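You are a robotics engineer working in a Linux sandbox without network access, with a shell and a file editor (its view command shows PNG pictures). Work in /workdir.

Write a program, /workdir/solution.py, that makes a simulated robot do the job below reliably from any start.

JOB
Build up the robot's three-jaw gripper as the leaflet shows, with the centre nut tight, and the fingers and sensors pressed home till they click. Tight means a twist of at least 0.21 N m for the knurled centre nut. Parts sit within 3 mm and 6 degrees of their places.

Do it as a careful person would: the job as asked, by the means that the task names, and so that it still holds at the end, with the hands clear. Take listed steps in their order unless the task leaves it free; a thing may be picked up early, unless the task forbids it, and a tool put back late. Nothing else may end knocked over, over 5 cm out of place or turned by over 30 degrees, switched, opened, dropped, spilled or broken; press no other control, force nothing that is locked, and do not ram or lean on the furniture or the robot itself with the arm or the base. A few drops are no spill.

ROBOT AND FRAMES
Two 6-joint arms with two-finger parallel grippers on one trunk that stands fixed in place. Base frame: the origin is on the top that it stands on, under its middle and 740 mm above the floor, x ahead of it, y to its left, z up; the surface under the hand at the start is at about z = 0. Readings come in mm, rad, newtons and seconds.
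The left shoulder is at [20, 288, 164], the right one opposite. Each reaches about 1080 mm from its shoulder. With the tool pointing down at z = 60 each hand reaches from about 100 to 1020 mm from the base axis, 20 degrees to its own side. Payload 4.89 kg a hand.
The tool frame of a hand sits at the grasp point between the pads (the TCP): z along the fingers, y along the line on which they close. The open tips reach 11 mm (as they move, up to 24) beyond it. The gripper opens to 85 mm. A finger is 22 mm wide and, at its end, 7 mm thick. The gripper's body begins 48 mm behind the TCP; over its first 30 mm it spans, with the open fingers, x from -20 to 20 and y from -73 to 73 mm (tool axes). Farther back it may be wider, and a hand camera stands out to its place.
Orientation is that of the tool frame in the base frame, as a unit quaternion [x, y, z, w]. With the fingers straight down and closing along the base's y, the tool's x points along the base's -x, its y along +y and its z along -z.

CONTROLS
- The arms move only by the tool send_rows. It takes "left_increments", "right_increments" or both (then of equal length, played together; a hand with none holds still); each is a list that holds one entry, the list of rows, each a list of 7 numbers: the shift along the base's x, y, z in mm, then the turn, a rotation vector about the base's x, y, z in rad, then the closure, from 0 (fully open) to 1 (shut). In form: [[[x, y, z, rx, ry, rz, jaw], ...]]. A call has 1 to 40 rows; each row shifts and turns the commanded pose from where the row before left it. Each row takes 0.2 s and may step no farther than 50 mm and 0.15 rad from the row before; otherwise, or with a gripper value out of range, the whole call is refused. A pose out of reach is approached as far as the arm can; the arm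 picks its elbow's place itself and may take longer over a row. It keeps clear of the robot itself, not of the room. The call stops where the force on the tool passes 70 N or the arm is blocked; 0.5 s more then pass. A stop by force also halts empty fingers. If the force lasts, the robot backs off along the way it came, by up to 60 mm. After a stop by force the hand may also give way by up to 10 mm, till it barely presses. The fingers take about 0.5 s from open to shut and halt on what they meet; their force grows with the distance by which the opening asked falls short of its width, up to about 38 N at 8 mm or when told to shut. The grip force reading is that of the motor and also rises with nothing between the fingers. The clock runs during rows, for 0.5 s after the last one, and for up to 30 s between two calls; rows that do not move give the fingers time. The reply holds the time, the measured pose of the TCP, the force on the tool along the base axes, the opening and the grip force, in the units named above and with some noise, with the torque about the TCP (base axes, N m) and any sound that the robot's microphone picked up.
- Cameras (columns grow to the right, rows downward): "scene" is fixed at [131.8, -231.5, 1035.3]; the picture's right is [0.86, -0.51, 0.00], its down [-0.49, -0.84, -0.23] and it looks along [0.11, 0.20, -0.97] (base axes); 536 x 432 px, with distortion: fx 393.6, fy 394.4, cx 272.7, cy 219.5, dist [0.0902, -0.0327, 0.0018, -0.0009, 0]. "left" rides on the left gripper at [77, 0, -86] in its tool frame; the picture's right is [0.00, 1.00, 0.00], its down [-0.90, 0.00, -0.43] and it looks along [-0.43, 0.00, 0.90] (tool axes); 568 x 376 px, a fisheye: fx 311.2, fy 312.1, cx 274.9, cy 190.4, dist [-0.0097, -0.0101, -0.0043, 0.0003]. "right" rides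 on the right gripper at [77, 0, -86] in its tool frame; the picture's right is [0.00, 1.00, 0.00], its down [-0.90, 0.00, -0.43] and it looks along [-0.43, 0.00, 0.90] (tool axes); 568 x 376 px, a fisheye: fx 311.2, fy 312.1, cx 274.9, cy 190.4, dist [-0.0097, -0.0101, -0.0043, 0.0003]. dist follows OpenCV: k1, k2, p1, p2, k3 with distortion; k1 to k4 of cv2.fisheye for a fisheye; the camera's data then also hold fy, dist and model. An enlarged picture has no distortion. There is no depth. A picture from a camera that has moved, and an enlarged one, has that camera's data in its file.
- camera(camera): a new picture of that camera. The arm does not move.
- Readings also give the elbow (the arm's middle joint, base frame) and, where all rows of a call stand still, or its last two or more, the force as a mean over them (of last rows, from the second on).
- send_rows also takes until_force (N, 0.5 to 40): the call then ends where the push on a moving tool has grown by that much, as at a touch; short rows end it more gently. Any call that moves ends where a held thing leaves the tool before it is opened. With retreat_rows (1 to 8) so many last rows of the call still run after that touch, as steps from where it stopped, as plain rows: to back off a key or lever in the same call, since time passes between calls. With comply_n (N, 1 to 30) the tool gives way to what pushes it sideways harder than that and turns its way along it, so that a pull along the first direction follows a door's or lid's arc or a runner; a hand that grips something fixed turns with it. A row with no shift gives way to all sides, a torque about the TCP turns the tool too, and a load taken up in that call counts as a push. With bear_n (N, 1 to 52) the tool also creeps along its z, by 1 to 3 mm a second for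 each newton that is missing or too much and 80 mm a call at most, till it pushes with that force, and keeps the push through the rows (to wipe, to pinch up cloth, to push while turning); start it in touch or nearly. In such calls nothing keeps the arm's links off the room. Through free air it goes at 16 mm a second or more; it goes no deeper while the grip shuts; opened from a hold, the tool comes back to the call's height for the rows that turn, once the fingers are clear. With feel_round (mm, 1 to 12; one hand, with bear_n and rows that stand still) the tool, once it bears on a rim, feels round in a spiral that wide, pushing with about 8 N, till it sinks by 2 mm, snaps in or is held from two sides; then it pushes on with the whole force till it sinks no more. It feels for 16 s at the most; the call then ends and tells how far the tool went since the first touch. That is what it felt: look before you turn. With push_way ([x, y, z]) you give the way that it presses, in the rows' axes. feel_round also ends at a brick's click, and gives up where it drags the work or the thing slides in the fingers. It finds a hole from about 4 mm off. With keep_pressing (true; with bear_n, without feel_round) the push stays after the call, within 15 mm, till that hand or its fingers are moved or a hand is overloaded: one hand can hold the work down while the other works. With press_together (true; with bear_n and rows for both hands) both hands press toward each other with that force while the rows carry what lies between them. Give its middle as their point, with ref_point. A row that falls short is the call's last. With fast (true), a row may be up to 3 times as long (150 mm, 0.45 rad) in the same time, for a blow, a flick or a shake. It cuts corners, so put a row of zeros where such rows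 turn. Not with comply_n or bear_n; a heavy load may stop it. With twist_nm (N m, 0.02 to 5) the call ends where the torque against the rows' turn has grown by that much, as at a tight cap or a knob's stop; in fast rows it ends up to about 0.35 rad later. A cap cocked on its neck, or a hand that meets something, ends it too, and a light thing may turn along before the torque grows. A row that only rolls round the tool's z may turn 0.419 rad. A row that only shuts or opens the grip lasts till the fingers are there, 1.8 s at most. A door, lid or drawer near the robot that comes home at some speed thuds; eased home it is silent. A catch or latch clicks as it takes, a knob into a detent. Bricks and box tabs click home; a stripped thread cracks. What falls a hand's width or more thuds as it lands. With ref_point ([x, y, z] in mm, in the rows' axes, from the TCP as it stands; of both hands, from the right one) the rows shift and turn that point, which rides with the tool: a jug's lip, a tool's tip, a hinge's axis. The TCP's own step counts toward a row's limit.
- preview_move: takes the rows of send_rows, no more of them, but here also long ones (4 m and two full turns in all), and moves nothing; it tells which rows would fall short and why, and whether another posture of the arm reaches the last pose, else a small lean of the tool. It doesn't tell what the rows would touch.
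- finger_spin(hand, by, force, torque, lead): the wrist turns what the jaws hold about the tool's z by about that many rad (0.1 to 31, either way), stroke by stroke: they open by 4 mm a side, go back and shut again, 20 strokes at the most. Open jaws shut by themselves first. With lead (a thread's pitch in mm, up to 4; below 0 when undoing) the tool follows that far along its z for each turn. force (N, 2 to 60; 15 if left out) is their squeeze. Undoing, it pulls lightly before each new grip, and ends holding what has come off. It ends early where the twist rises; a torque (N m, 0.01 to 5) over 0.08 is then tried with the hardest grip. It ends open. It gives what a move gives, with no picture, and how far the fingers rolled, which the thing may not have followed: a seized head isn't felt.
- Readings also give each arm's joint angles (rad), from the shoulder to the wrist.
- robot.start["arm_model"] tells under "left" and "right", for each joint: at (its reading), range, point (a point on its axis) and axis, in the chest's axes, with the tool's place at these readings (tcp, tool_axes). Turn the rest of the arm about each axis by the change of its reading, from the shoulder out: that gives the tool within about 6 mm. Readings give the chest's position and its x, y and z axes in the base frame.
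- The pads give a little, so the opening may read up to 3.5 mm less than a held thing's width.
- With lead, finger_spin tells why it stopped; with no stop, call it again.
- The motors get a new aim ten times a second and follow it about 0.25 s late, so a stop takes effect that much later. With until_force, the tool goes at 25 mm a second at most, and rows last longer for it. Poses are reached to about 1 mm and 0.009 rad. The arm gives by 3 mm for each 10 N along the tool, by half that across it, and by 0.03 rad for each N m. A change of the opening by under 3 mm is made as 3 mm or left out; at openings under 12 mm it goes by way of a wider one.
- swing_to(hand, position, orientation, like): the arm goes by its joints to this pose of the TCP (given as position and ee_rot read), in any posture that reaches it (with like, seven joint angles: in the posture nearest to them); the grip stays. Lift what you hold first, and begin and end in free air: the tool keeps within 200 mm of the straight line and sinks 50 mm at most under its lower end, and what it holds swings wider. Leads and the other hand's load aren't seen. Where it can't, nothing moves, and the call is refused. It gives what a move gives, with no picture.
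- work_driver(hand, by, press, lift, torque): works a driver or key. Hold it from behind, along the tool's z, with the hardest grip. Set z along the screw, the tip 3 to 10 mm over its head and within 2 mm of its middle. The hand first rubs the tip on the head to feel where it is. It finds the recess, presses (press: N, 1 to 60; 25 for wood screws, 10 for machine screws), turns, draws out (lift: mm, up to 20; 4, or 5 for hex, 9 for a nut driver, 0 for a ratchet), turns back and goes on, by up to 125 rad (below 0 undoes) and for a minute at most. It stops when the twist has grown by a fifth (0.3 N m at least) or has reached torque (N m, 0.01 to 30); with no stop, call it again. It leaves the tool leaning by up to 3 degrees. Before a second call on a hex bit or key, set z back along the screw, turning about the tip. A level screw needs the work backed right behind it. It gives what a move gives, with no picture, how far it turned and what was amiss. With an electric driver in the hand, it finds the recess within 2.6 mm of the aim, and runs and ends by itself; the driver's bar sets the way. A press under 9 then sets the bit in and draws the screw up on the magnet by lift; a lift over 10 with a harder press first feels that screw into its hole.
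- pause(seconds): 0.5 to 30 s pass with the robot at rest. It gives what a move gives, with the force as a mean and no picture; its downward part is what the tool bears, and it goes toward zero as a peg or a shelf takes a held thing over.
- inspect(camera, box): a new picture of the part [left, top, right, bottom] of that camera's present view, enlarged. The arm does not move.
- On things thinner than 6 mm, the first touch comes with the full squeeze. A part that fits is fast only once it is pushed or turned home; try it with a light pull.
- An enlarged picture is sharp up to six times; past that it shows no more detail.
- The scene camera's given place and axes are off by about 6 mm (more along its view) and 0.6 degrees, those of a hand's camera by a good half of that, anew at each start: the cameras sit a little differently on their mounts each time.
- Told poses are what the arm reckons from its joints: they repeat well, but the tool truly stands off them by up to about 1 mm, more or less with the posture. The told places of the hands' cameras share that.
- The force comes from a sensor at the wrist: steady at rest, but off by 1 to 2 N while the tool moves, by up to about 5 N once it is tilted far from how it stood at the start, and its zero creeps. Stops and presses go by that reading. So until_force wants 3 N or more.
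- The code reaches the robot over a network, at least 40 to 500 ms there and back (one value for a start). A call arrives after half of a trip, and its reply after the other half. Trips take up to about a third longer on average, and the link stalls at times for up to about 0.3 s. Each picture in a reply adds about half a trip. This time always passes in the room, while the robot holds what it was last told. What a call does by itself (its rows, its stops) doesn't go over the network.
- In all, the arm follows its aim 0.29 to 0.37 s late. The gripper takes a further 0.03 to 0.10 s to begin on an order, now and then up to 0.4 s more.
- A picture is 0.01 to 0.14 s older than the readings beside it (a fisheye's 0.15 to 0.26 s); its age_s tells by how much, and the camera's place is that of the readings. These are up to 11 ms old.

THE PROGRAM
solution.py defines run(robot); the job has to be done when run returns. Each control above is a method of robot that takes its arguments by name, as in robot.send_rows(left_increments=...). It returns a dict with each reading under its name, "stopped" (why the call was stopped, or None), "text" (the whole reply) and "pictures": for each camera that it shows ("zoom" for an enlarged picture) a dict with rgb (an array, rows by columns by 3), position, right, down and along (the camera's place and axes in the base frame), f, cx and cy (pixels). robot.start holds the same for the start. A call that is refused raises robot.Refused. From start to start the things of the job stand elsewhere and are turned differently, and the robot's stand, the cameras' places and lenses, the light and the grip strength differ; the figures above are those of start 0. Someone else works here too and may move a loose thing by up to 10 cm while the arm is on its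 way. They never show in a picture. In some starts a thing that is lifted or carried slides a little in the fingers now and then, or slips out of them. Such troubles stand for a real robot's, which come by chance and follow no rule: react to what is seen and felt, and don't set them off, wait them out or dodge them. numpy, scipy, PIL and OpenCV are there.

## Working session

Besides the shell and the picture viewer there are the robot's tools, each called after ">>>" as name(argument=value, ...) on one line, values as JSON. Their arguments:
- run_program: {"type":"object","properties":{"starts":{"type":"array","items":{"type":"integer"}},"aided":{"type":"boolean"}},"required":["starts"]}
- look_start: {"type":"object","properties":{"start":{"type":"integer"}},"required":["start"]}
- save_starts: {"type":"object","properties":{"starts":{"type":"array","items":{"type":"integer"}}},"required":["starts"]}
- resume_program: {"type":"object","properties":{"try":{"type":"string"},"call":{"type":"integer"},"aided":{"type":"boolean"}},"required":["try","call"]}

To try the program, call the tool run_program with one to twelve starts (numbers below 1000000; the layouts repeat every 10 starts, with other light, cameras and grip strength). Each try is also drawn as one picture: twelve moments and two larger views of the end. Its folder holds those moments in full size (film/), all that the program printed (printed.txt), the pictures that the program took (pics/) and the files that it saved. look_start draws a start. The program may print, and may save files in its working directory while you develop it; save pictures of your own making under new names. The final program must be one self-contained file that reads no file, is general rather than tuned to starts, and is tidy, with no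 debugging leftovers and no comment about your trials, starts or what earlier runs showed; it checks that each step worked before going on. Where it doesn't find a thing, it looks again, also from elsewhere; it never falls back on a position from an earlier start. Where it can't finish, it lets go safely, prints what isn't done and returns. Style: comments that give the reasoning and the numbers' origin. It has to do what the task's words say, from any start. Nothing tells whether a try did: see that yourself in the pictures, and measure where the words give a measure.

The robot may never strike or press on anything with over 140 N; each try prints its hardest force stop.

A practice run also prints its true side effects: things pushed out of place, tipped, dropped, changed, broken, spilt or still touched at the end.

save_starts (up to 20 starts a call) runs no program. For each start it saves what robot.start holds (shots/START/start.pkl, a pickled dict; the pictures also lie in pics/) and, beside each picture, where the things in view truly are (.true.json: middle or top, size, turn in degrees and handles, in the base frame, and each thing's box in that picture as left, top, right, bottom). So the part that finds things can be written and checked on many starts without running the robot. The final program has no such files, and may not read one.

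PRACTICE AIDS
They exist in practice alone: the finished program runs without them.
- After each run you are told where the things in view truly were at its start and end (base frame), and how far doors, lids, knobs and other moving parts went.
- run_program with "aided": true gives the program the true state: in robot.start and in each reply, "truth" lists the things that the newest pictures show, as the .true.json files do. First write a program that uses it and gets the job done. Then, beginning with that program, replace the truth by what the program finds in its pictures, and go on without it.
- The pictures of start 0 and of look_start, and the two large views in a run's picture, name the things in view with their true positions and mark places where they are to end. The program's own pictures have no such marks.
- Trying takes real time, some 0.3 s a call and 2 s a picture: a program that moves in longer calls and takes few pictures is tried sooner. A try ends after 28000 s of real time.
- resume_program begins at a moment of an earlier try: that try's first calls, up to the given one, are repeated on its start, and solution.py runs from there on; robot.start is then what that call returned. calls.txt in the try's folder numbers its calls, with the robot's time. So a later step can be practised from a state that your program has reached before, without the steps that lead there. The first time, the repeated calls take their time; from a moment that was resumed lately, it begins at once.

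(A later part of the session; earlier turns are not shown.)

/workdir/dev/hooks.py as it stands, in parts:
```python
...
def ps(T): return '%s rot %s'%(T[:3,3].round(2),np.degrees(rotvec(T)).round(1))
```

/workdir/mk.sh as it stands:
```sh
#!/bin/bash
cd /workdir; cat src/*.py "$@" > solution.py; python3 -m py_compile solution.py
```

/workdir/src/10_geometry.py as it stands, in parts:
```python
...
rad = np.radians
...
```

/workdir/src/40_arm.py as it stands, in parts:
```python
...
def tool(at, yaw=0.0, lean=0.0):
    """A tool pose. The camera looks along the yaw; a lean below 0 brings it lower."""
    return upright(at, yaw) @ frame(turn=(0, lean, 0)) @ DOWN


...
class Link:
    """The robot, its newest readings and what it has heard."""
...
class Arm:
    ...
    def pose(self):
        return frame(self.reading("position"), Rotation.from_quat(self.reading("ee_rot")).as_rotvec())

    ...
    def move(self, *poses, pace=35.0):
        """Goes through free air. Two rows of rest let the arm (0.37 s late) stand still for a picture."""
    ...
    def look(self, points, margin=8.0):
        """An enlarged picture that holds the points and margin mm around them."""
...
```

```bash
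cd /workdir && cat dev/hooks.py dev/exp1.py
```

```text
# ======== dev hooks
import pickle, time
np.set_printoptions(precision=2, suppress=True, linewidth=200)
DBG={'n':0,'calls':0,'truth':None}
_call=Link.call
def _dbg_call(self,control,**a):
    DBG['calls']+=1
    r=_call(self,control,**a)
    if r.get('truth'): DBG['truth']=r['truth']
    if 'left_position' in r:
        extra=[l for l in r['text'].split('\n') if not l.startswith(('t:','left_','right_','chest','left joints','right joints'))]
        if extra: print('   #%d t=%.0f %s: %s'%(DBG['calls'],r['t'],control,' | '.join(extra)[:420].replace('the force on the tool changed by as much as was asked; the commanded pose now lies on the row\'s line, as far along as the tool got','FORCE')))
    return r
Link.call=_dbg_call
def overlay(name,view,*items):
    im=np.ascontiguousarray(view.rgb[:,:,::-1])
    for shape,pose,others in items:
        pts,px,n=view.outline(shape,pose,others)
        if len(px)==0: continue
        w=max(.2*view.scale(pose[:3,3]),1.9)
        d,s=view.nearest_edges(px,n,w)
        for p,ok in zip(px,(abs(d)<.6*w)&(s>.5)):
            cv2.circle(im,(int(round(p[0]*16)),int(round(p[1]*16))),14,(0,255,0) if ok else (0,0,255),-1,cv2.LINE_AA,4)
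    cv2.putText(im,'%d %s'%(DBG['calls'],name),(4,22),0,.8,(0,255,255),2)
    cv2.imwrite('o%03d_%s.jpg'%(DBG['calls'],name.replace(' ','_')),im)
def ps(T): return '%s rot %s'%(T[:3,3].round(2),np.degrees(rotvec(T)).round(1))

def park_pose(arm): return tool((40, arm.sign*145, 700), 0, rad(-5))
def calibrate(arm, body):
    views=[]; mid=apply(body,(0,0,-8)); head=arm.heading(tool(mid))
    for roll,lean,dist,side in ((-130,0,190,0),(-40,-22,205,0),(0,0,260,90),(0,0,260,-90),(45,22,230,0),(130,0,190,0)):
        R=tool((0,0,0),head+rad(roll),rad(lean)); cam=R@arm.camera
        arm.move(frame(mid-cam[:3,2]*dist-cam[:3,0]*side+cam[:3,1]*abs(side)*.3-cam[:3,3])@R)
        views.append(arm.look(mid,72))
    poses=[]
    for v in views:
        p,s=locate(v,BODY,[body@upright(yaw=a) for a in rad(np.arange(-30,31,3))],25,(3,3,3,.01,.01,.05)); poses.append(p); print('  cal',ps(p),round(s,2))
    def model(x,i):
        c=views[i].pose
        return c@inv(frame(x[:3],x[3:6]))@inv(c)@frame(x[10+3*i:13+3*i])@b0@upright(x[6:9],x[9])
    b0=upright(np.r_[np.mean([p[:2,3] for p in poses],0),BODY_TOP],yaw_of(poses[0]))
    x,s=fit(views,BODY,model,[4]*3+[.008]*3+[5,5,.4,.05]+[.25]*18,reaches=(5,4,3,2,1,.5,.3,.2,.2))
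    arm.mount=frame(x[:3],x[3:6]); arm.body=b0@upright(x[6:9],x[9])
    print(arm.side,'mount',ps(arm.mount),'body',ps(arm.body),s,x[10:])
def run(robot):
    link=Link(robot); L,R=Arm(link,'left'),Arm(link,'right')
    T=robot.start['truth']
    L.move(tool((400,250,550),0),park_pose(L))
    R.move(tool((330,-50,300),0))
    calibrate(R,upright((260,-51,68)))
    arm=R; placed=[]
    def do1(kind,name,idx,seat,pick_yaw,place_yaw,lean=0,z0=0):
        link.call('camera',camera='scene')
        ts=[t for t in DBG['truth'] if t['name']==name and t['centre'][2]<40]; t=ts[idx]
        pose=upright((*t['centre'][:2],z0),rad(t['yaw']+(90 if kind is COVER else 0)))
        def grasp(pose):
            y=pick_yaw if not kind.folds else pick_yaw+wrapped(yaw_of(pose)+np.pi-pick_yaw,2*np.pi/kind.folds)
            return tool(apply(pose,(0,0,kind.tips)),y,lean)@frame((kind.aside,0,-tip_reach(kind.width)))
        g=grasp(pose); arm.closure=1-(kind.width+14)/85
        arm.move(at_height(arm.pose,TRAVEL_Z),tool((*arm.body[:2,3],TRAVEL_Z),yaw_of(g@DOWN),lean),at_height(g,TRAVEL_Z if not lean else 130),at_height(g,100))
        v=arm.look(apply(pose,kind.shape.points),10); oth=[arm.hand()]
        if kind is SENSOR: oth.append((BLOCK,upright((92,283,0),rad(-94))))
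        pose,s=locate(v,kind.shape,[pose],8,RESTING,oth); print(name,'table',ps(pose),round(s,2)); overlay('table',v,(kind.shape,pose,oth))
        g=grasp(pose); arm.move(at_height(g,95),raised(g,3),pace=20); arm.settle(g)
        held0=inv(arm.pose)@pose
        arm.open_to(0); print('  opening',arm.opening,arm.reading('gripper_force'),arm.reading('contact_force'))
        arm.move(raised(g,25),pace=8)
        if not kind.folds: held0=held0@upright(yaw=pick_yaw+np.pi-yaw_of(pose))
        seatw=arm.body@seat
        opts=[seatw@upright(yaw=a) for a in (np.arange(kind.folds)*2*np.pi/kind.folds if kind.folds else [place_yaw])]
        seatw=min(opts,key=lambda o:abs(arm.roll(o@inv(held0)))); seat=inv(arm.body)@seatw
        clear={RING:39,JAW:12,COVER:27,NUT:9,FINGER:10,SENSOR:18}[kind]+8
        hov=raised(seatw,clear)@inv(held0)
        arm.move(at_height(g,TRAVEL_Z if not lean else 130),tool((*arm.body[:2,3],TRAVEL_Z),yaw_of(g@DOWN),lean),at_height(hov,TRAVEL_Z),hov)
        v=arm.look(np.vstack([apply(arm.pose@held0,kind.shape.points),apply(seatw,kind.shape.points)]),6)
        hand=(hand_shape(kind.width+.6),arm.pose)
        hp,s=refine(v,kind.shape,arm.pose@held0,(1.5,.6,.6,.01,.04,.02),[hand],arm.pose,reaches=(1.5,1,.6,.3,.2,.2)); held=inv(arm.pose)@hp
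        print('  in hand',ps(inv(held0)@held),round(s,2),'abs',ps(DOWN@held),arm.opening)
        oth=[hand,(kind.shape,hp)]+[(k.shape,arm.body@p) for k,p in placed]
        b,s=refine(v,BODY,arm.body,(.6,.6,.3,.001,.001,.003),oth); print('  body',ps(inv(arm.body)@b),round(s,2))
        items=[(kind.shape,hp,[hand]),(BODY,b,oth)]
        seatw=b@seat
        if kind is FINGER:
            j=min([p for k,p in placed if k is JAW],key=lambda p:norm(p[:2,3]-seat[:2,3]))
            o2=[hand,(kind.shape,hp),(BODY,b)]+[(k.shape,b@p) for k,p in placed if p is not j]
            jp,s=refine(v,JAW.shape,b@j,(1.5,1.5,.2,.002,.002,.03),o2,reaches=(1.2,.8,.5,.3,.2,.2)); print('  jaw',ps(inv(b@j)@jp),round(s,2)); items.append((JAW.shape,jp,o2))
            seatw[:2,3]=jp[:2,3]
        overlay('hover',v,*items)
        goal=seatw@inv(held)
        arm.settle(raised(goal,clear-6)); print('  settled',ps(inv(raised(goal,clear-6))@arm.pose))
        print('  call',DBG['calls'])
        r=arm.send(arm.rows([raised(goal,-2)],2.0,.1),until_force=5)
        print('  touch',ps(inv(seatw)@arm.pose@held),arm.reading('contact_force'))
        if kind is NUT:
            for _ in range(3):
                r=link.call('finger_spin',hand=arm.side,by=31,force=20,torque=.3,lead=1.25)
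                print('  spin',ps(inv(seatw)@arm.pose@held),arm.reading('contact_force'),arm.opening)
                if 'twist' in r['text'] : break
        if kind in (FINGER,SENSOR):
            r=arm.send(arm.rest(10),bear_n=28,**({'push_way':[0,0,-1]} if lean else {}))
            print('  press',ps(inv(seatw)@arm.pose@held),arm.reading('contact_force'),arm.opening)
        arm.open_to(kind.width+8)
        arm.move(raised(arm.pose,45),pace=15)
        v=arm.look(apply(seatw,kind.shape.points),12); oth=[arm.hand(),(BODY,b)]+[(k.shape,b@p) for k,p in placed]
        p,s=refine(v,kind.shape,seatw,(1,1,2,.02,.02,.05),oth,reaches=(1.5,1,.6,.3,.2,.2)); print('  seated',ps(inv(seatw)@p),round(s,2)); overlay('seated',v,(kind.shape,p,oth))
        print('  truth',[(t['centre'],t['foot_top_z'],t['yaw'],t['tilt']) for t in DBG['truth'] if t['name']==name and t['centre'][2]>40])
        placed.append((kind,seat))
    def do(*a):
        for k in range(3):
            try: return do1(*a)
            except Setback as e:
                print('SETBACK',e,ps(arm.pose),arm.opening); link.call('pause',seconds=2); link.call('camera',camera='scene'); print([t for t in DBG['truth'] if t['name']==a[1]])
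                if any(t['tilt']>10 for t in DBG['truth'] if t['name']==a[1]): raise
    do(RING,'bronze wedge ring',0,upright((0,0,-12)),rad(120),rad(-60))
    for a in SLOTS: do(JAW,'base jaw',0,upright(polar(JAW_RADIUS,a,-12),a),rad(90),0)
    do(COVER,'slotted cover',0,upright(),rad(60),0)
    do(NUT,'knurled centre nut',0,upright((0,0,18.3)),rad(90),rad(-140))
    for a in SLOTS[:1]: do(FINGER,'gripper finger',0,upright(polar(JAW_RADIUS,a,9),a),rad(0),np.pi)
    do(SENSOR,'jaw sensor',1,upright(polar(LUG_RADIUS,LUGS[1],-32),LUGS[1]),rad(100),0,0,6)
```

View /workdir/start0/pics/000_scene.png

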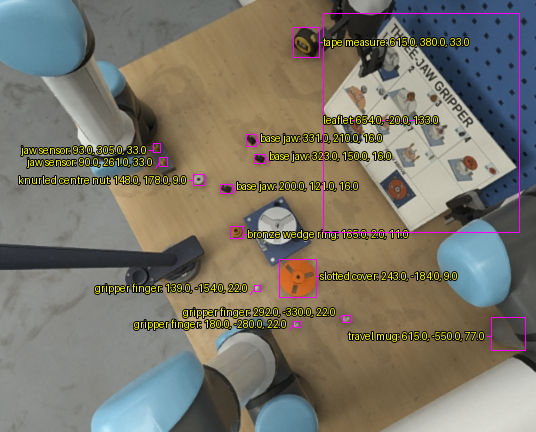

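```bash
cd /workdir && ls v runs/008_start10 runs/008_start10/pics | head -120; cat dev/mont.py; ls shots/0 shots/0/pics; cat shots/0/pics/*scene*.true.json | head -c 1500
```

```text
runs/008_start10:
calls.txt
film
film.png
o017_table.jpg
o025_hover.jpg
o032_seated.jpg
o035_table.jpg
o043_hover.jpg
o050_seated.jpg
o053_table.jpg
o061_hover.jpg
o068_seated.jpg
o071_table.jpg
o079_hover.jpg
o086_seated.jpg
o089_table.jpg
o097_hover.jpg
o104_seated.jpg
o107_table.jpg
o115_hover.jpg
o125_seated.jpg
o128_table.jpg
o136_hover.jpg
o156_table.jpg
o164_hover.jpg
o172_seated.jpg
pics
printed.txt
solution.py

runs/008_start10/pics:
000_left.json
000_left.png
000_right.json
000_right.png
000_scene.json
000_scene.png
006_zoom.json
006_zoom.png
008_zoom.json
008_zoom.png
011_zoom.json
011_zoom.png
013_zoom.json
013_zoom.png
016_zoom.json
016_zoom.png
018_zoom.json
018_zoom.png
019_scene.json
019_scene.png
021_zoom.json
021_zoom.png
032_zoom.json
032_zoom.png
040_zoom.json
040_zoom.png
041_scene.json
041_scene.png
043_zoom.json
043_zoom.png
054_zoom.json
054_zoom.png
062_zoom.json
062_zoom.png
063_scene.json
063_scene.png
066_zoom.json
066_zoom.png
076_zoom.json
076_zoom.png
084_zoom.json
084_zoom.png
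085_scene.json
085_scene.png
087_zoom.json
087_zoom.png
097_zoom.json
097_zoom.png
105_zoom.json
105_zoom.png
106_scene.json
106_scene.png
108_zoom.json
108_zoom.png
118_zoom.json
118_zoom.png
126_zoom.json
126_zoom.png
127_scene.json
127_scene.png
129_zoom.json
129_zoom.png
139_zoom.json
139_zoom.png
152_zoom.json
152_zoom.png
153_scene.json
153_scene.png
155_zoom.json
155_zoom.png
163_zoom.json
163_zoom.png
173_scene.json
173_scene.png
174_scene.json
174_scene.png
177_scene.json
177_scene.png
178_scene.json
178_scene.png
181_scene.json
181_scene.png
182_scene.json
182_scene.png
184_zoom.json
184_zoom.png
192_zoom.json
192_zoom.png
import sys,cv2,numpy as np
def mont(ims,cols,size=None):
    if size: ims=[cv2.resize(i,None,fx=size/max(i.shape[:2]),fy=size/max(i.shape[:2]),interpolation=cv2.INTER_AREA) for i in ims]
    H=max(i.shape[0] for i in ims);W=max(i.shape[1] for i in ims)
    rows=(len(ims)+cols-1)//cols
    a=np.zeros((rows*H,cols*W,3),np.uint8)
    for k,i in enumerate(ims): a[k//cols*H:k//cols*H+i.shape[0],k%cols*W:k%cols*W+i.shape[1]]=i
    return a
if __name__=='__main__':
    out,cols,size=sys.argv[1],int(sys.argv[2]),int(sys.argv[3])
    cv2.imwrite(out,mont([cv2.imread(f) for f in sys.argv[4:]],cols,size))
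shots/0:
pics
start.pkl

shots/0/pics:
000_left.json
000_left.png
000_left.true.json
000_right.json
000_right.png
000_right.true.json
000_scene.json
000_scene.png
000_scene.true.json
{"time_s": 0.0, "things": [{"name": "bronze wedge ring", "centre": [165.0, 2.0, 11.0], "size": [32.0, 32.0, 23.0], "yaw": -78.0, "tilt": 0, "foot_top_z": [0.0, 23.0], "box": [230, 226, 243, 238]}, {"name": "base jaw", "centre": [200.0, 121.0, 16.0], "size": [26.0, 16.0, 31.0], "yaw": -54.0, "tilt": 0, "foot_top_z": [0.0, 31.0], "box": [220, 184, 232, 193]}, {"name": "base jaw", "centre": [323.0, 150.0, 16.0], "size": [26.0, 16.0, 31.0], "yaw": -58.0, "tilt": 0, "foot_top_z": [0.0, 31.0], "box": [254, 154, 265, 163]}, {"name": "base jaw", "centre": [331.0, 210.0, 16.0], "size": [26.0, 16.0, 31.0], "yaw": -78.0, "tilt": 0, "foot_top_z": [0.0, 31.0], "box": [246, 134, 256, 146]}, {"name": "slotted cover", "centre": [243.0, -184.0, 9.0], "size": [95.0, 95.0, 18.0], "yaw": -107.0, "tilt": 0, "foot_top_z": [0.0, 18.0], "box": [279, 259, 316, 297]}, {"name": "knurled centre nut", "centre": [148.0, 178.0, 9.0], "size": [28.0, 28.0, 18.0], "yaw": -85.0, "tilt": 0, "foot_top_z": [0.0, 18.0], "box": [193, 174, 204, 185]}, {"name": "gripper finger", "centre": [139.0, -154.0, 22.0], "size": [15.0, 15.0, 44.0], "yaw": -117.0, "tilt": 0, "foot_top_z": [0.0, 44.0], "box": [254, 285, 260, 291]}, {"name": "gripper finger", "centre": [180.0, -280.0, 22.0], "size": [15.0, 15.0, 44.0], "yaw": -78.0, "tilt": 0, "foot_top_z": [0.0, 44.0], "box": [293, 321, 300, 327]}, {"name": "gripper finger", "centre": [292.0, -330.0, 22.0], "size": [15.0, 15.0, 44.0], "yaw": -73.0, "tilt": 0, "foot_top_z": [0.0,
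```

```bash
cd /workdir && python3 dev/mont.py v/m.jpg 4 400 runs/008_start10/o0{17,25,32,35,43,50,89,97}*.jpg runs/008_start10/o1{07,15,28,36,56,64,72,25}*.jpg; cat runs/008_start10/printed.txt | cut -c1-260 | head -70
```

```text
  cal [262.37 -46.65  64.4 ] rot [-0.  -0.1 -0.2] 0.87
  cal [259.8  -46.79  63.82] rot [ 0.2 -0.1 -0.2] 0.93
  cal [257.93 -49.15  65.34] rot [ 0.   0.1 -0.2] 0.94
  cal [256.39 -48.44  64.35] rot [ 0.2 -0.2 -0.2] 0.95
  cal [257.93 -52.26  65.57] rot [ 0.   0.2 -0.3] 0.92
  cal [262.32 -51.24  64.21] rot [-0.2 -0.2 -0.2] 0.92
right mount [-1.83  3.62 -2.33] rot [ 0.  -0.1 -0.2] body [260.4  -48.93  68.07] rot [ 0.   0.  -0.1] 0.9194968 [-0.06 -0.04 -0.05  0.08  0.01  0.02  0.57 -0.37  0.17 -0.52  0.36  0.05 -0.19 -0.03  0.02  0.12  0.07 -0.18]
bronze wedge ring table [165.19   3.42  -0.54] rot [  0.  -0. -78.] 0.92
  opening 20.0 30.0 [0.  0.  0.3]
  in hand [-0.18  0.98 -0.13] rot [0.1 0.  0. ] 0.84 abs [ -0.55  -0.86 -39.06] rot [  0.2   0.5 179.7] 20.0
  body [-0.31  0.1   0.08] rot [-0. -0.  0.] 0.92
  settled [-0.42  0.83 -0.27] rot [ 0.2  0.1 -0.1]
  call 28
   #29 t=58 send_rows: stopped in row 22 (right hand): FORCE
  touch [-0.49 -0.35 -0.72] rot [ 0.1 -0.2  0.1] [0.  0.  0.5]
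  seated [-0.49 -0.2  -1.06] rot [-0.2 -0.2 -0. ] 0.97
  truth [([260.0, -50.0, 67.0], [56.0, 79.0], -77.0, 0)]
base jaw table [200.2  122.07  -0.11] rot [ -0.    0.  -53.7] 0.71
  opening 10.0 29.8 [0.2 0.4 0.6]
  in hand [ 0.02  0.19 -0.02] rot [ 0.1  0.7 -0.6] 0.46 abs [  0.19  -0.25 -38.34] rot [ -1.8  -0.2 179.6] 10.0
  body [ 0.07  0.07 -0.01] rot [0. 0. 0.] 0.61
  settled [ 0.15  0.39 -1.01] rot [-0.2 -0.1  0.1]
  call 46
   #47 t=88 send_rows: stopped in row 4 (right hand): FORCE
  touch [-0.1  -0.75 11.91] rot [-0.2  0.2 -0.1] [0.  0.2 0.8]
  seated [ 0.12 -0.21  0.31] rot [0.4 0.4 1.2] 0.23
  truth [([290.0, -57.0, 73.0], [58.0, 88.0], -180.0, 57)]
base jaw table [323.18 151.     0.25] rot [ -0.   -0.  -58.6] 0.72
  opening 10.0 29.3 [ 0.3  0.6 -0.1]
  in hand [-1.04 -0.11 -0.35] rot [ 0.1  1.6 -0.2] 0.64 abs [  1.33  -0.7  -39.  ] rot [   2.3   -0.3 -180. ] 10.0
  body [-0.15  0.17  0.07] rot [-0.  0. -0.] 0.79
  settled [-0.44  0.38  0.35] rot [-0.  -0.   0.1]
  call 64
   #65 t=119 send_rows: stopped in row 8 (right hand): FORCE
  touch [ 0.15 -0.03  0.04] rot [ 0.3 -0.  -0.1] [-0.7 -0.1  0.6]
  seated [-0.39  0.16 -0.33] rot [-0.1  1.1 -0.5] 0.79
  truth [([290.0, -57.0, 73.0], [58.0, 88.0], -180.0, 57), ([245.0, -24.0, 72.0], [56.0, 87.0], -60.0, 0)]
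base jaw table [331.1  211.79  -0.36] rot [  0.    0.  -78.6] 0.75
  opening 10.0 29.9 [0.1 0.1 0.2]
  in hand [-1.54 -0.47 -0.23] rot [-0.3  2.8  0.4] 0.34 abs [  1.59   0.27 -38.88] rot [   4.6    0.4 -179.3] 5.9
  body [0.05 0.06 0.02] rot [-0.  0.  0.] 0.83
  settled [ 0.07  0.11 -0.09] rot [-0.   0.5  0.1]
  call 82
   #83 t=148 send_rows: stopped in row 5 (right hand): FORCE
  touch [0.11 0.18 8.8 ] rot [-0.  -0.5 -0. ] [-0.1  0.4  0.4]
  seated [0.4  0.22 1.57] rot [ 1.2  2.4 -0.7] 0.67
  truth [([290.0, -57.0, 73.0], [58.0, 88.0], -180.0, 57), ([245.0, -24.0, 72.0], [56.0, 87.0], -60.0, 0), ([244.0, -77.0, 72.0], [56.0, 87.0], -120.0, 0)]
slotted cover table [ 243.53 -183.05    0.27] rot [  0.    0.  -17.3] 0.91
  opening 33.5 30.0 [-0.3  0.2  0.2]
  in hand [-0.59  0.25 -0.91] rot [0.2 0.1 0.4] 0.84 abs [  2.71   0.41 -35.03] rot [  0.3  -0.  -59.6] 33.5
  body [-0.04 -0.16 -0.1 ] rot [ 0.   0.  -0.1] 0.86
  settled [ 0.04 -0.43  0.22] rot [-0.2  0.1 -0.1]
  call 100
   #101 t=176 send_rows: stopped in row 12 (right hand): FORCE
  touch [ 0.8  -0.11 10.6 ] rot [ 0.1 -0.4  0.1] [-0.6 -0.3  0.5]
  seated [-0.04  0.01  1.25] rot [0.6 0.3 0.1] 0.39
  truth [([260.0, -50.0, 86.0], [71.0, 101.0], -91.0, 6)]
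knurled centre nut table [149.13 179.71  -0.4 ] rot [ -0.  -0. -85.] 0.87
  opening 28.1 30.2 [-0.5  0.1  0.3]
  in hand [ 0.06 -0.67 -0.38] rot [0.6 0.2 0. ] 0.96 abs [ -0.69   0.76 -30.07] rot [ -0.1   0.3 179.7] 28.1
  body [0. 0. 0.] rot [ 0.  0. -0.] 0.0
  settled [-0.16 -0.11  0.24] rot [-0.1 -0.  -0.1]
  call 118
   #119 t=206 send_rows: stopped in row 4 (right hand): FORCE
  touch [-0.03 -0.05  8.56] rot [-0.1  0.   0.1] [-0.1  0.7  0.8]
   #120 t=269 finger_spin: fingers rolled: 18.326 | strokes: 7
  spin [-2.89  1.02  7.06] rot [  -0.3   -0.2 -150.2] [ 0.2 -0.4 -0.4] 42.4
   #121 t=330 finger_spin: fingers rolled: 15.708 | strokes: 6
  spin [-3.5   1.08  6.86] rot [  -0.2    0.2 -150.6] [-0.1 -0.2 -0.5] 41.3
   #122 t=391 finger_spin: fingers rolled: 15.708 | strokes: 6
```

View /workdir/v/m.jpg

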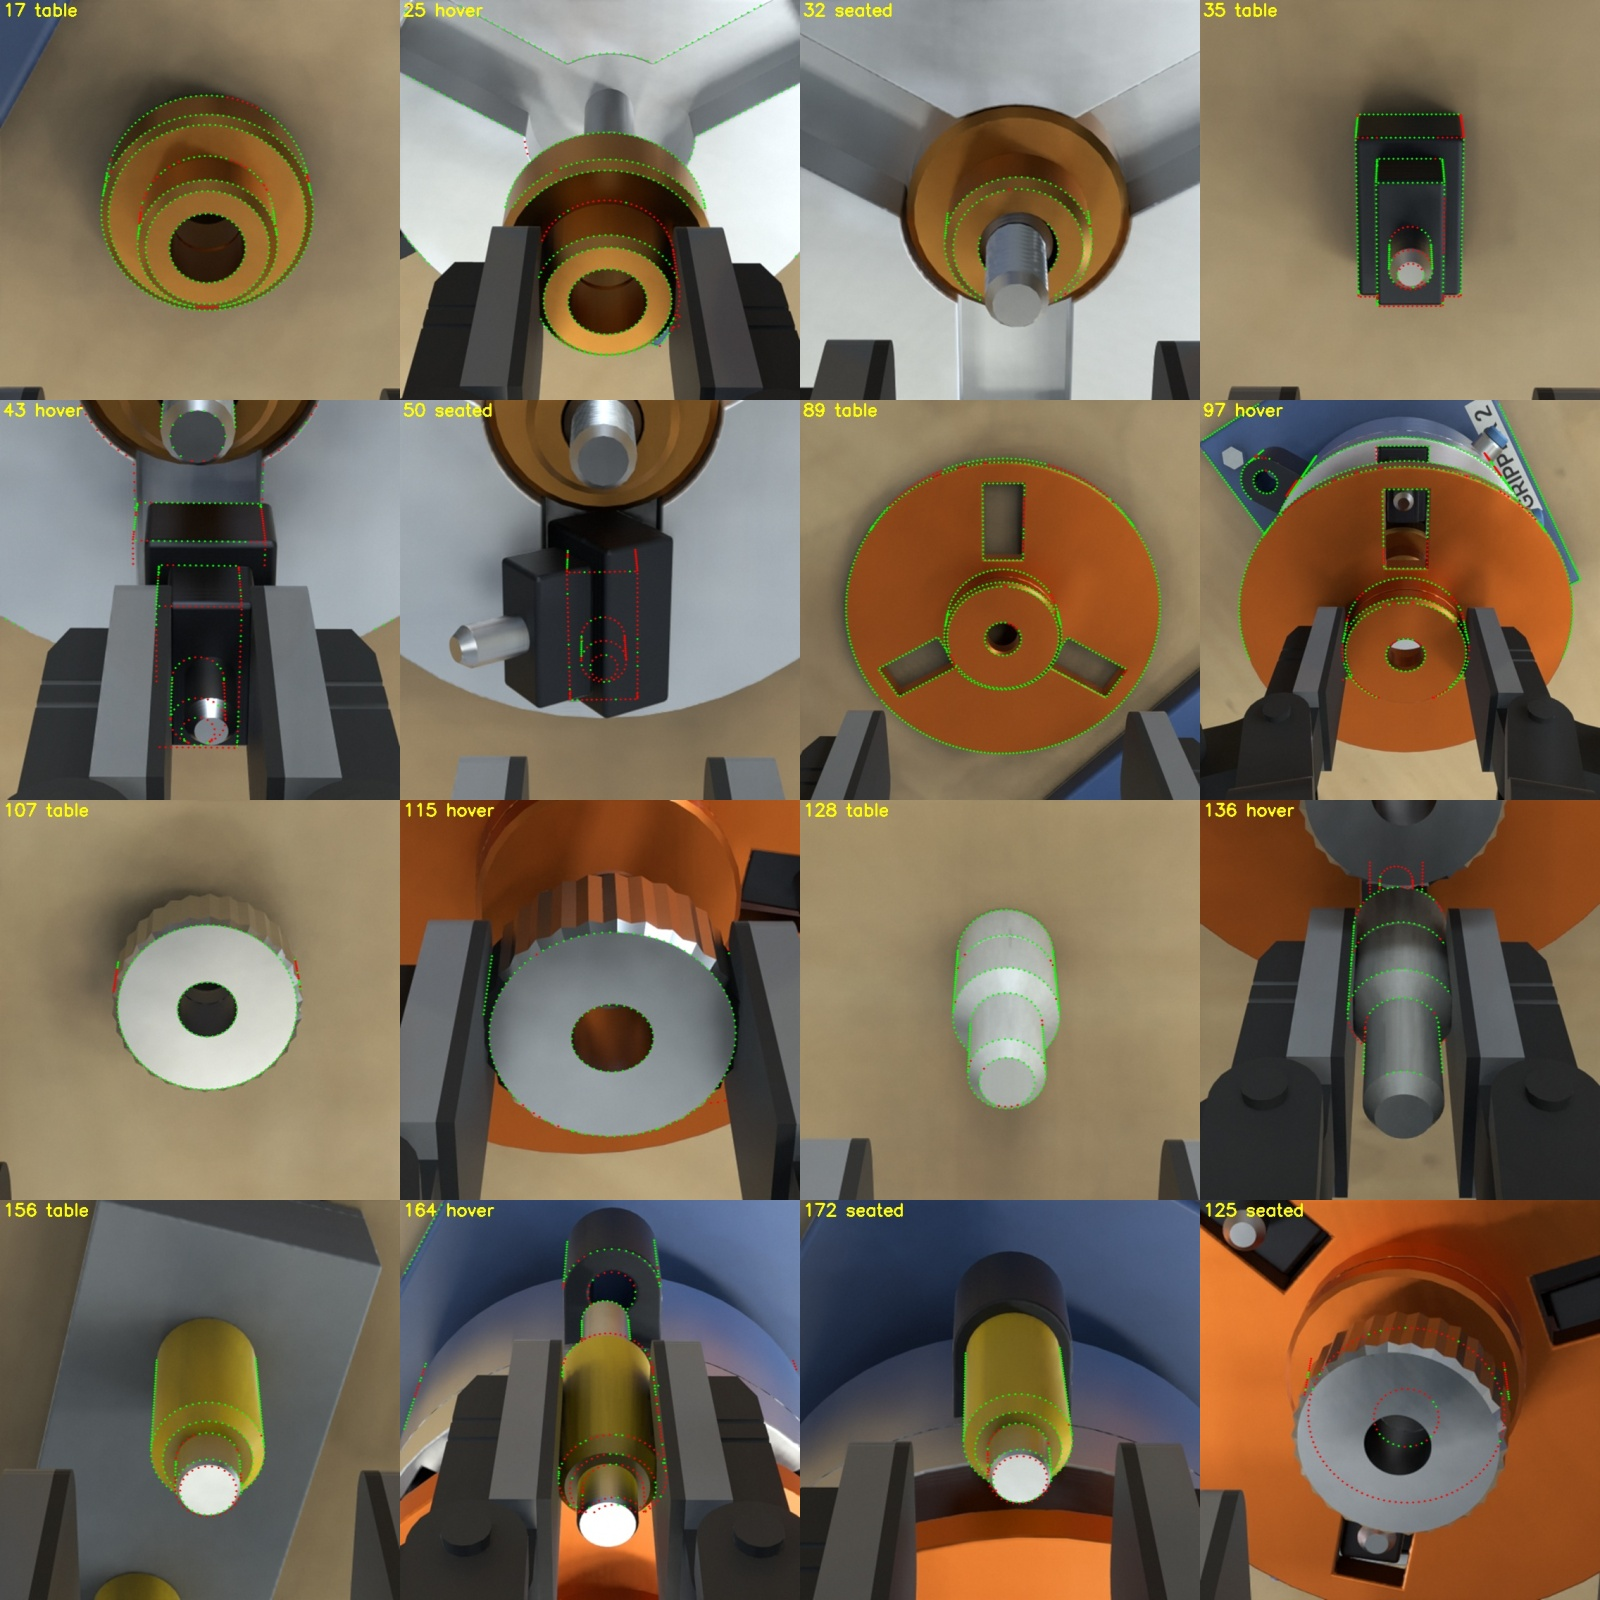

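```bash
cd /workdir && python3 - <<'E'
import re
s=open('dev/hooks.py').read()
s=s.replace("'left joints','right joints'))]","'left joints','right joints','head pan'))]")
open('dev/hooks.py','w').write(s)
E
cat > dev/exp3.py <<'E'

def run(robot):
    link=Link(robot); L,R=Arm(link,'left'),Arm(link,'right')
    out={}
    for arm in (L,R):
        try: arm.move(tool((400,arm.sign*250,550),0),tool((40, arm.sign*145, 700), 0, rad(-5)),pace=45)
        except Setback as e: print('SETBACK',e,ps(arm.pose))
    for arm in (L,R):
        v=arm.look([(x,arm.sign*y,0) for x in (0,560) for y in (-80,500)],0)
        out[arm.side]=dict(rgb=v.rgb,position=v.eye,right=v.pose[:3,0],down=v.pose[:3,1],along=v.pose[:3,2],f=v.f,cx=v.middle[0],cy=v.middle[1])
    pickle.dump(out,open('survey.pkl','wb'))
E
./mk.sh dev/hooks.py dev/exp3.py
```

```text
(no output)
```

>>> run_program(starts=[10,11,12,13,14,15,16,17,18,19])

```text
start 10: the program ran to its end; ended at 9 s after 4 calls; force stops 0; side effects: none; picture: runs/010_start10/film.png
truly, at the start (base frame, mm): bronze wedge ring middle [165.0, 2.0, 11.0], turned -78.0 degrees; base jaw middle [200.0, 121.0, 16.0], turned -54.0 degrees; base jaw middle [323.0, 150.0, 16.0], turned -58.0 degrees; base jaw middle [331.0, 210.0, 16.0], turned -78.0 degrees; slotted cover middle [243.0, -184.0, 9.0], turned -107.0 degrees; knurled centre nut middle [148.0, 178.0, 9.0], turned -85.0 degrees; gripper finger middle [139.0, -154.0, 22.0], turned -117.0 degrees; gripper finger middle [180.0, -280.0, 22.0], turned -78.0 degrees; gripper finger middle [292.0, -330.0, 22.0], turned -73.0 degrees; jaw sensor middle [93.0, 305.0, 33.0], turned -94.0 degrees; jaw sensor middle [90.0, 261.0, 33.0], turned -94.0 degrees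; lid middle [615.0, -550.0, 160.0], turned -90.0 degrees; leaflet middle [654.0, -20.0, 133.0], turned -89.0 degrees; travel mug middle [615.0, -550.0, 77.0], turned -90.0 degrees; tape measure middle [615.0, 380.0, 33.0], turned -65.0 degrees
truly, at the end (base frame, mm): bronze wedge ring middle [165.0, 2.0, 11.0], turned -78.0 degrees; base jaw middle [200.0, 121.0, 16.0], turned -54.0 degrees; base jaw middle [323.0, 150.0, 16.0], turned -58.0 degrees; base jaw middle [331.0, 210.0, 16.0], turned -78.0 degrees; slotted cover middle [243.0, -184.0, 9.0], turned -107.0 degrees; knurled centre nut middle [148.0, 178.0, 9.0], turned -85.0 degrees; gripper finger middle [139.0, -154.0, 22.0], turned -117.0 degrees; gripper finger middle [180.0, -280.0, 22.0], turned -78.0 degrees; gripper finger middle [292.0, -330.0, 22.0], turned -73.0 degrees; jaw sensor middle [93.0, 305.0, 33.0], turned -94.0 degrees; jaw sensor middle [90.0, 261.0, 33.0], turned -94.0 degrees

start 11: the program ran to its end; ended at 10 s after 4 calls; force stops 0; side effects: none; picture: runs/010_start11/film.png
truly, at the start (base frame, mm): bronze wedge ring middle [151.0, -26.0, 11.0], turned -82.0 degrees; base jaw middle [274.0, 91.0, 16.0], turned -121.0 degrees; base jaw middle [183.0, 36.0, 16.0], turned -128.0 degrees; base jaw middle [231.0, 147.0, 16.0], turned -87.0 degrees; slotted cover middle [294.0, -247.0, 9.0], turned -98.0 degrees; knurled centre nut middle [123.0, 113.0, 9.0], turned -93.0 degrees; gripper finger middle [198.0, -166.0, 22.0], turned -77.0 degrees; gripper finger middle [299.0, -352.0, 22.0], turned -68.0 degrees; gripper finger middle [209.0, -371.0, 22.0], turned -122.0 degrees; jaw sensor middle [129.0, 255.0, 33.0], turned -65.0 degrees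; jaw sensor middle [148.0, 215.0, 33.0], turned -65.0 degrees; lid middle [615.0, -550.0, 160.0], turned -90.0 degrees; leaflet middle [648.0, -25.0, 133.0], turned -93.0 degrees; travel mug middle [615.0, -550.0, 77.0], turned -90.0 degrees
truly, at the end (base frame, mm): bronze wedge ring middle [151.0, -26.0, 11.0], turned -82.0 degrees; base jaw middle [274.0, 91.0, 16.0], turned -121.0 degrees; base jaw middle [183.0, 36.0, 16.0], turned -128.0 degrees; base jaw middle [231.0, 147.0, 16.0], turned -87.0 degrees; slotted cover middle [294.0, -247.0, 9.0], turned -98.0 degrees; knurled centre nut middle [123.0, 113.0, 9.0], turned -93.0 degrees; gripper finger middle [198.0, -166.0, 22.0], turned -77.0 degrees; gripper finger middle [299.0, -352.0, 22.0], turned -68.0 degrees; gripper finger middle [209.0, -371.0, 22.0], turned -122.0 degrees; jaw sensor middle [129.0, 255.0, 33.0], turned -65.0 degrees; jaw sensor middle [148.0, 215.0, 33.0], turned -65.0 degrees

start 12: the program ran to its end; ended at 10 s after 4 calls; force stops 0; side effects: none; picture: runs/010_start12/film.png
truly, at the start (base frame, mm): bronze wedge ring middle [236.0, 91.0, 11.0], turned -95.0 degrees; base jaw middle [252.0, 176.0, 16.0], turned -113.0 degrees; base jaw middle [205.0, 193.0, 16.0], turned -62.0 degrees; base jaw middle [159.0, 150.0, 16.0], turned -74.0 degrees; slotted cover middle [194.0, -136.0, 9.0], turned -74.0 degrees; knurled centre nut middle [103.0, 120.0, 9.0], turned -109.0 degrees; gripper finger middle [299.0, -257.0, 22.0], turned -105.0 degrees; gripper finger middle [318.0, -213.0, 22.0], turned -84.0 degrees; gripper finger middle [218.0, -362.0, 22.0], turned -78.0 degrees; jaw sensor middle [189.0, 329.0, 33.0], turned -94.0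 degrees; jaw sensor middle [186.0, 285.0, 33.0], turned -94.0 degrees; leaflet middle [583.0, 65.0, 133.0], turned -70.0 degrees; lid middle [615.0, -500.0, 160.0], turned -90.0 degrees; travel mug middle [615.0, -500.0, 77.0], turned -90.0 degrees; tape measure middle [615.0, 430.0, 33.0], turned -65.0 degrees
truly, at the end (base frame, mm): bronze wedge ring middle [236.0, 91.0, 11.0], turned -95.0 degrees; base jaw middle [252.0, 176.0, 16.0], turned -113.0 degrees; base jaw middle [205.0, 193.0, 16.0], turned -62.0 degrees; base jaw middle [159.0, 150.0, 16.0], turned -74.0 degrees; slotted cover middle [194.0, -136.0, 9.0], turned -74.0 degrees; knurled centre nut middle [103.0, 120.0, 9.0], turned -109.0 degrees; gripper finger middle [299.0, -257.0, 22.0], turned -105.0 degrees; gripper finger middle [318.0, -213.0, 22.0], turned -84.0 degrees; gripper finger middle [218.0, -362.0, 22.0], turned -78.0 degrees; jaw sensor middle [189.0, 329.0, 33.0], turned -94.0 degrees; jaw sensor middle [186.0, 285.0, 33.0], turned -94.0 degrees

start 13: the program ran to its end; ended at 9 s after 4 calls; force stops 0; side effects: none; picture: runs/010_start13/film.png
truly, at the start (base frame, mm): bronze wedge ring middle [150.0, 32.0, 11.0], turned -120.0 degrees; base jaw middle [296.0, 88.0, 16.0], turned -117.0 degrees; base jaw middle [353.0, 143.0, 16.0], turned -68.0 degrees; base jaw middle [390.0, 260.0, 16.0], turned -93.0 degrees; slotted cover middle [372.0, -152.0, 9.0], turned -93.0 degrees; knurled centre nut middle [101.0, 114.0, 9.0], turned -93.0 degrees; gripper finger middle [233.0, -215.0, 22.0], turned -69.0 degrees; gripper finger middle [105.0, -319.0, 22.0], turned -61.0 degrees; gripper finger middle [287.0, -400.0, 22.0], turned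 -106.0 degrees; jaw sensor middle [111.0, 265.0, 33.0], turned -81.0 degrees; jaw sensor middle [118.0, 222.0, 33.0], turned -81.0 degrees; lid middle [615.0, -550.0, 160.0], turned -90.0 degrees; leaflet middle [629.0, -158.0, 133.0], turned -86.0 degrees; travel mug middle [615.0, -550.0, 77.0], turned -90.0 degrees
truly, at the end (base frame, mm): bronze wedge ring middle [150.0, 32.0, 11.0], turned -120.0 degrees; base jaw middle [296.0, 88.0, 16.0], turned -117.0 degrees; base jaw middle [353.0, 143.0, 16.0], turned -68.0 degrees; base jaw middle [390.0, 260.0, 16.0], turned -93.0 degrees; slotted cover middle [372.0, -152.0, 9.0], turned -93.0 degrees; knurled centre nut middle [101.0, 114.0, 9.0], turned -93.0 degrees; gripper finger middle [233.0, -215.0, 22.0], turned -69.0 degrees; gripper finger middle [105.0, -319.0, 22.0], turned -61.0 degrees; gripper finger middle [287.0, -400.0, 22.0], turned -106.0 degrees; jaw sensor middle [111.0, 265.0, 33.0], turned -81.0 degrees; jaw sensor middle [118.0, 222.0, 33.0], turned -81.0 degrees

start 14: the program ran to its end; ended at 9 s after 4 calls; force stops 0; side effects: none; picture: runs/010_start14/film.png
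truly, at the start (base frame, mm): bronze wedge ring middle [171.0, 122.0, 11.0], turned -65.0 degrees; base jaw middle [303.0, 139.0, 16.0], turned -59.0 degrees; base jaw middle [377.0, 197.0, 16.0], turned -111.0 degrees; base jaw middle [208.0, 232.0, 16.0], turned -128.0 degrees; slotted cover middle [353.0, -180.0, 9.0], turned -93.0 degrees; knurled centre nut middle [246.0, 183.0, 9.0], turned -107.0 degrees; gripper finger middle [227.0, -189.0, 22.0], turned -59.0 degrees; gripper finger middle [297.0, -317.0, 22.0], turned -89.0 degrees; gripper finger middle [190.0, -247.0, 22.0], turned -116.0 degrees; jaw sensor middle [118.0, 265.0, 33.0], turned -64.0 degrees; jaw sensor middle [138.0, 225.0, 33.0], turned -64.0 degrees; leaflet middle [612.0, -3.0, 133.0], turned -81.0 degrees; lid middle [615.0, -500.0, 160.0], turned -90.0 degrees; travel mug middle [615.0, -500.0, 77.0], turned -90.0 degrees; tape measure middle [615.0, 430.0, 33.0], turned -65.0 degrees
truly, at the end (base frame, mm): bronze wedge ring middle [171.0, 122.0, 11.0], turned -65.0 degrees; base jaw middle [303.0, 139.0, 16.0], turned -59.0 degrees; base jaw middle [377.0, 197.0, 16.0], turned -111.0 degrees; base jaw middle [208.0, 232.0, 16.0], turned -128.0 degrees; slotted cover middle [353.0, -180.0, 9.0], turned -93.0 degrees; knurled centre nut middle [246.0, 183.0, 9.0], turned -107.0 degrees; gripper finger middle [227.0, -189.0, 22.0], turned -59.0 degrees; gripper finger middle [297.0, -317.0, 22.0], turned -89.0 degrees; gripper finger middle [190.0, -247.0, 22.0], turned -116.0 degrees; jaw sensor middle [118.0, 265.0, 33.0], turned -64.0 degrees; jaw sensor middle [138.0, 225.0, 33.0], turned -64.0 degrees

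start 15: the program ran to its end; ended at 10 s after 4 calls; force stops 0; side effects: none; picture: runs/010_start15/film.png
truly, at the start (base frame, mm): bronze wedge ring middle [210.0, 98.0, 11.0], turned -56.0 degrees; base jaw middle [385.0, 86.0, 16.0], turned -94.0 degrees; base jaw middle [289.0, 166.0, 16.0], turned -97.0 degrees; base jaw middle [376.0, 254.0, 16.0], turned -93.0 degrees; slotted cover middle [259.0, -124.0, 9.0], turned -101.0 degrees; knurled centre nut middle [243.0, 176.0, 9.0], turned -99.0 degrees; gripper finger middle [106.0, -196.0, 22.0], turned -97.0 degrees; gripper finger middle [210.0, -239.0, 22.0], turned -69.0 degrees; gripper finger middle [344.0, -328.0, 22.0], turned -62.0 degrees; jaw sensor middle [192.0, 327.0, 33.0], turned -123.0 degrees; jaw sensor middle [168.0, 291.0, 33.0], turned -123.0 degrees; leaflet middle [577.0, 110.0, 133.0], turned -71.0 degrees; lid middle [615.0, -500.0, 160.0], turned -90.0 degrees; travel mug middle [615.0, -500.0, 77.0], turned -90.0 degrees; tape measure middle [615.0, 430.0, 33.0], turned -65.0 degrees
truly, at the end (base frame, mm): bronze wedge ring middle [210.0, 98.0, 11.0], turned -56.0 degrees; base jaw middle [385.0, 86.0, 16.0], turned -94.0 degrees; base jaw middle [289.0, 166.0, 16.0], turned -97.0 degrees; base jaw middle [376.0, 254.0, 16.0], turned -93.0 degrees; slotted cover middle [259.0, -124.0, 9.0], turned -101.0 degrees; knurled centre nut middle [243.0, 176.0, 9.0], turned -99.0 degrees; gripper finger middle [106.0, -196.0, 22.0], turned -97.0 degrees; gripper finger middle [210.0, -239.0, 22.0], turned -69.0 degrees; gripper finger middle [344.0, -328.0, 22.0], turned -62.0 degrees; jaw sensor middle [192.0, 327.0, 33.0], turned -123.0 degrees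; jaw sensor middle [168.0, 291.0, 33.0], turned -123.0 degrees

start 16: the program ran to its end; ended at 10 s after 4 calls; force stops 0; side effects: none; picture: runs/010_start16/film.png
truly, at the start (base frame, mm): bronze wedge ring middle [119.0, 59.0, 11.0], turned -124.0 degrees; base jaw middle [351.0, 83.0, 16.0], turned -90.0 degrees; base jaw middle [271.0, 232.0, 16.0], turned -66.0 degrees; base jaw middle [228.0, 243.0, 16.0], turned -124.0 degrees; slotted cover middle [338.0, -183.0, 9.0], turned -103.0 degrees; knurled centre nut middle [214.0, 160.0, 9.0], turned -119.0 degrees; gripper finger middle [100.0, -110.0, 22.0], turned -61.0 degrees; gripper finger middle [234.0, -177.0, 22.0], turned -105.0 degrees; gripper finger middle [153.0, -293.0, 22.0], turned -61.0 degrees; jaw sensor middle [111.0, 235.0, 33.0], turned -82.0 degrees; jaw sensor middle [117.0, 191.0, 33.0], turned -82.0 degrees; leaflet middle [629.0, -119.0, 133.0], turned -99.0 degrees; lid middle [615.0, -500.0, 160.0], turned -90.0 degrees; travel mug middle [615.0, -500.0, 77.0], turned -90.0 degrees; tape measure middle [615.0, 430.0, 33.0], turned -65.0 degrees
truly, at the end (base frame, mm): bronze wedge ring middle [119.0, 59.0, 11.0], turned -124.0 degrees; base jaw middle [351.0, 83.0, 16.0], turned -90.0 degrees; base jaw middle [271.0, 232.0, 16.0], turned -66.0 degrees; base jaw middle [228.0, 243.0, 16.0], turned -124.0 degrees; slotted cover middle [338.0, -183.0, 9.0], turned -103.0 degrees; knurled centre nut middle [214.0, 160.0, 9.0], turned -119.0 degrees; gripper finger middle [100.0, -110.0, 22.0], turned -61.0 degrees; gripper finger middle [234.0, -177.0, 22.0], turned -105.0 degrees; gripper finger middle [153.0, -293.0, 22.0], turned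 -61.0 degrees; jaw sensor middle [111.0, 235.0, 33.0], turned -82.0 degrees; jaw sensor middle [117.0, 191.0, 33.0], turned -82.0 degrees

start 17: the program ran to its end; ended at 9 s after 4 calls; force stops 0; side effects: none; picture: runs/010_start17/film.png
truly, at the start (base frame, mm): bronze wedge ring middle [198.0, 139.0, 11.0], turned -80.0 degrees; base jaw middle [313.0, 121.0, 16.0], turned -87.0 degrees; base jaw middle [379.0, 91.0, 16.0], turned -123.0 degrees; base jaw middle [241.0, 327.0, 16.0], turned -125.0 degrees; slotted cover middle [371.0, -63.0, 9.0], turned -121.0 degrees; knurled centre nut middle [340.0, 248.0, 9.0], turned -69.0 degrees; gripper finger middle [265.0, -144.0, 22.0], turned -92.0 degrees; gripper finger middle [76.0, -145.0, 22.0], turned -107.0 degrees; gripper finger middle [172.0, -377.0, 22.0], turned -108.0 degrees; jaw sensor middle [154.0, 318.0, 33.0], turned -73.0 degrees; jaw sensor middle [167.0, 276.0, 33.0], turned -73.0 degrees; leaflet middle [621.0, -64.0, 133.0], turned -84.0 degrees; lid middle [615.0, -500.0, 160.0], turned -90.0 degrees; tape measure middle [615.0, 430.0, 33.0], turned -65.0 degrees; travel mug middle [615.0, -500.0, 77.0], turned -90.0 degrees
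truly, at the end (base frame, mm): bronze wedge ring middle [198.0, 139.0, 11.0], turned -80.0 degrees; base jaw middle [313.0, 121.0, 16.0], turned -87.0 degrees; base jaw middle [379.0, 91.0, 16.0], turned -123.0 degrees; base jaw middle [241.0, 327.0, 16.0], turned -125.0 degrees; slotted cover middle [371.0, -63.0, 9.0], turned -121.0 degrees; knurled centre nut middle [340.0, 248.0, 9.0], turned -69.0 degrees; gripper finger middle [265.0, -144.0, 22.0], turned -92.0 degrees; gripper finger middle [76.0, -145.0, 22.0], turned -107.0 degrees; gripper finger middle [172.0, -377.0, 22.0], turned -108.0 degrees; jaw sensor middle [154.0, 318.0, 33.0], turned -73.0 degrees; jaw sensor middle [167.0, 276.0, 33.0], turned -73.0 degrees

start 18: the program ran to its end; ended at 10 s after 4 calls; force stops 0; side effects: none; picture: runs/010_start18/film.png
truly, at the start (base frame, mm): bronze wedge ring middle [208.0, 134.0, 11.0], turned -82.0 degrees; base jaw middle [265.0, 101.0, 16.0], turned -109.0 degrees; base jaw middle [350.0, 160.0, 16.0], turned -60.0 degrees; base jaw middle [383.0, 275.0, 16.0], turned -95.0 degrees; slotted cover middle [327.0, -137.0, 9.0], turned -100.0 degrees; knurled centre nut middle [206.0, 252.0, 9.0], turned -71.0 degrees; gripper finger middle [229.0, -161.0, 22.0], turned -88.0 degrees; gripper finger middle [96.0, -164.0, 22.0], turned -66.0 degrees; gripper finger middle [179.0, -360.0, 22.0], turned -127.0 degrees; jaw sensor middle [143.0, 310.0, 33.0], turned -83.0 degrees; jaw sensor middle [149.0, 266.0, 33.0], turned -83.0 degrees; leaflet middle [612.0, 69.0, 133.0], turned -83.0 degrees; lid middle [615.0, -500.0, 160.0], turned -90.0 degrees; tape measure middle [615.0, 430.0, 33.0], turned -65.0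 degrees; travel mug middle [615.0, -500.0, 77.0], turned -90.0 degrees
truly, at the end (base frame, mm): bronze wedge ring middle [208.0, 134.0, 11.0], turned -82.0 degrees; base jaw middle [265.0, 101.0, 16.0], turned -109.0 degrees; base jaw middle [350.0, 160.0, 16.0], turned -60.0 degrees; base jaw middle [383.0, 275.0, 16.0], turned -95.0 degrees; slotted cover middle [327.0, -137.0, 9.0], turned -100.0 degrees; knurled centre nut middle [206.0, 252.0, 9.0], turned -71.0 degrees; gripper finger middle [229.0, -161.0, 22.0], turned -88.0 degrees; gripper finger middle [96.0, -164.0, 22.0], turned -66.0 degrees; gripper finger middle [179.0, -360.0, 22.0], turned -127.0 degrees; jaw sensor middle [143.0, 310.0, 33.0], turned -83.0 degrees; jaw sensor middle [149.0, 266.0, 33.0], turned -83.0 degrees

start 19: the program ran to its end; ended at 10 s after 4 calls; force stops 0; side effects: none; picture: runs/010_start19/film.png
truly, at the start (base frame, mm): bronze wedge ring middle [147.0, 159.0, 11.0], turned -109.0 degrees; base jaw middle [202.0, 188.0, 16.0], turned -78.0 degrees; base jaw middle [377.0, 134.0, 16.0], turned -66.0 degrees; base jaw middle [332.0, 297.0, 16.0], turned -80.0 degrees; slotted cover middle [387.0, -151.0, 9.0], turned -61.0 degrees; knurled centre nut middle [80.0, 137.0, 9.0], turned -88.0 degrees; gripper finger middle [158.0, -219.0, 22.0], turned -76.0 degrees; gripper finger middle [319.0, -325.0, 22.0], turned -117.0 degrees; jaw sensor middle [183.0, 318.0, 33.0], turned -123.0 degrees; jaw sensor middle [159.0, 281.0, 33.0], turned -123.0 degrees; lid middle [615.0, -500.0, 160.0], turned -90.0 degrees; leaflet middle [620.0, -51.0, 133.0], turned -94.0 degrees; travel mug middle [615.0, -500.0, 77.0], turned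 -90.0 degrees; tape measure middle [615.0, 430.0, 33.0], turned -65.0 degrees
truly, at the end (base frame, mm): bronze wedge ring middle [147.0, 159.0, 11.0], turned -109.0 degrees; base jaw middle [202.0, 188.0, 16.0], turned -78.0 degrees; base jaw middle [377.0, 134.0, 16.0], turned -66.0 degrees; base jaw middle [332.0, 297.0, 16.0], turned -80.0 degrees; slotted cover middle [387.0, -151.0, 9.0], turned -61.0 degrees; knurled centre nut middle [80.0, 137.0, 9.0], turned -88.0 degrees; gripper finger middle [158.0, -219.0, 22.0], turned -76.0 degrees; gripper finger middle [319.0, -325.0, 22.0], turned -117.0 degrees; gripper finger middle [93.0, -285.0, 22.0], turned -107.0 degrees; jaw sensor middle [183.0, 318.0, 33.0], turned -123.0 degrees; jaw sensor middle [159.0, 281.0, 33.0], turned -123.0 degrees
```

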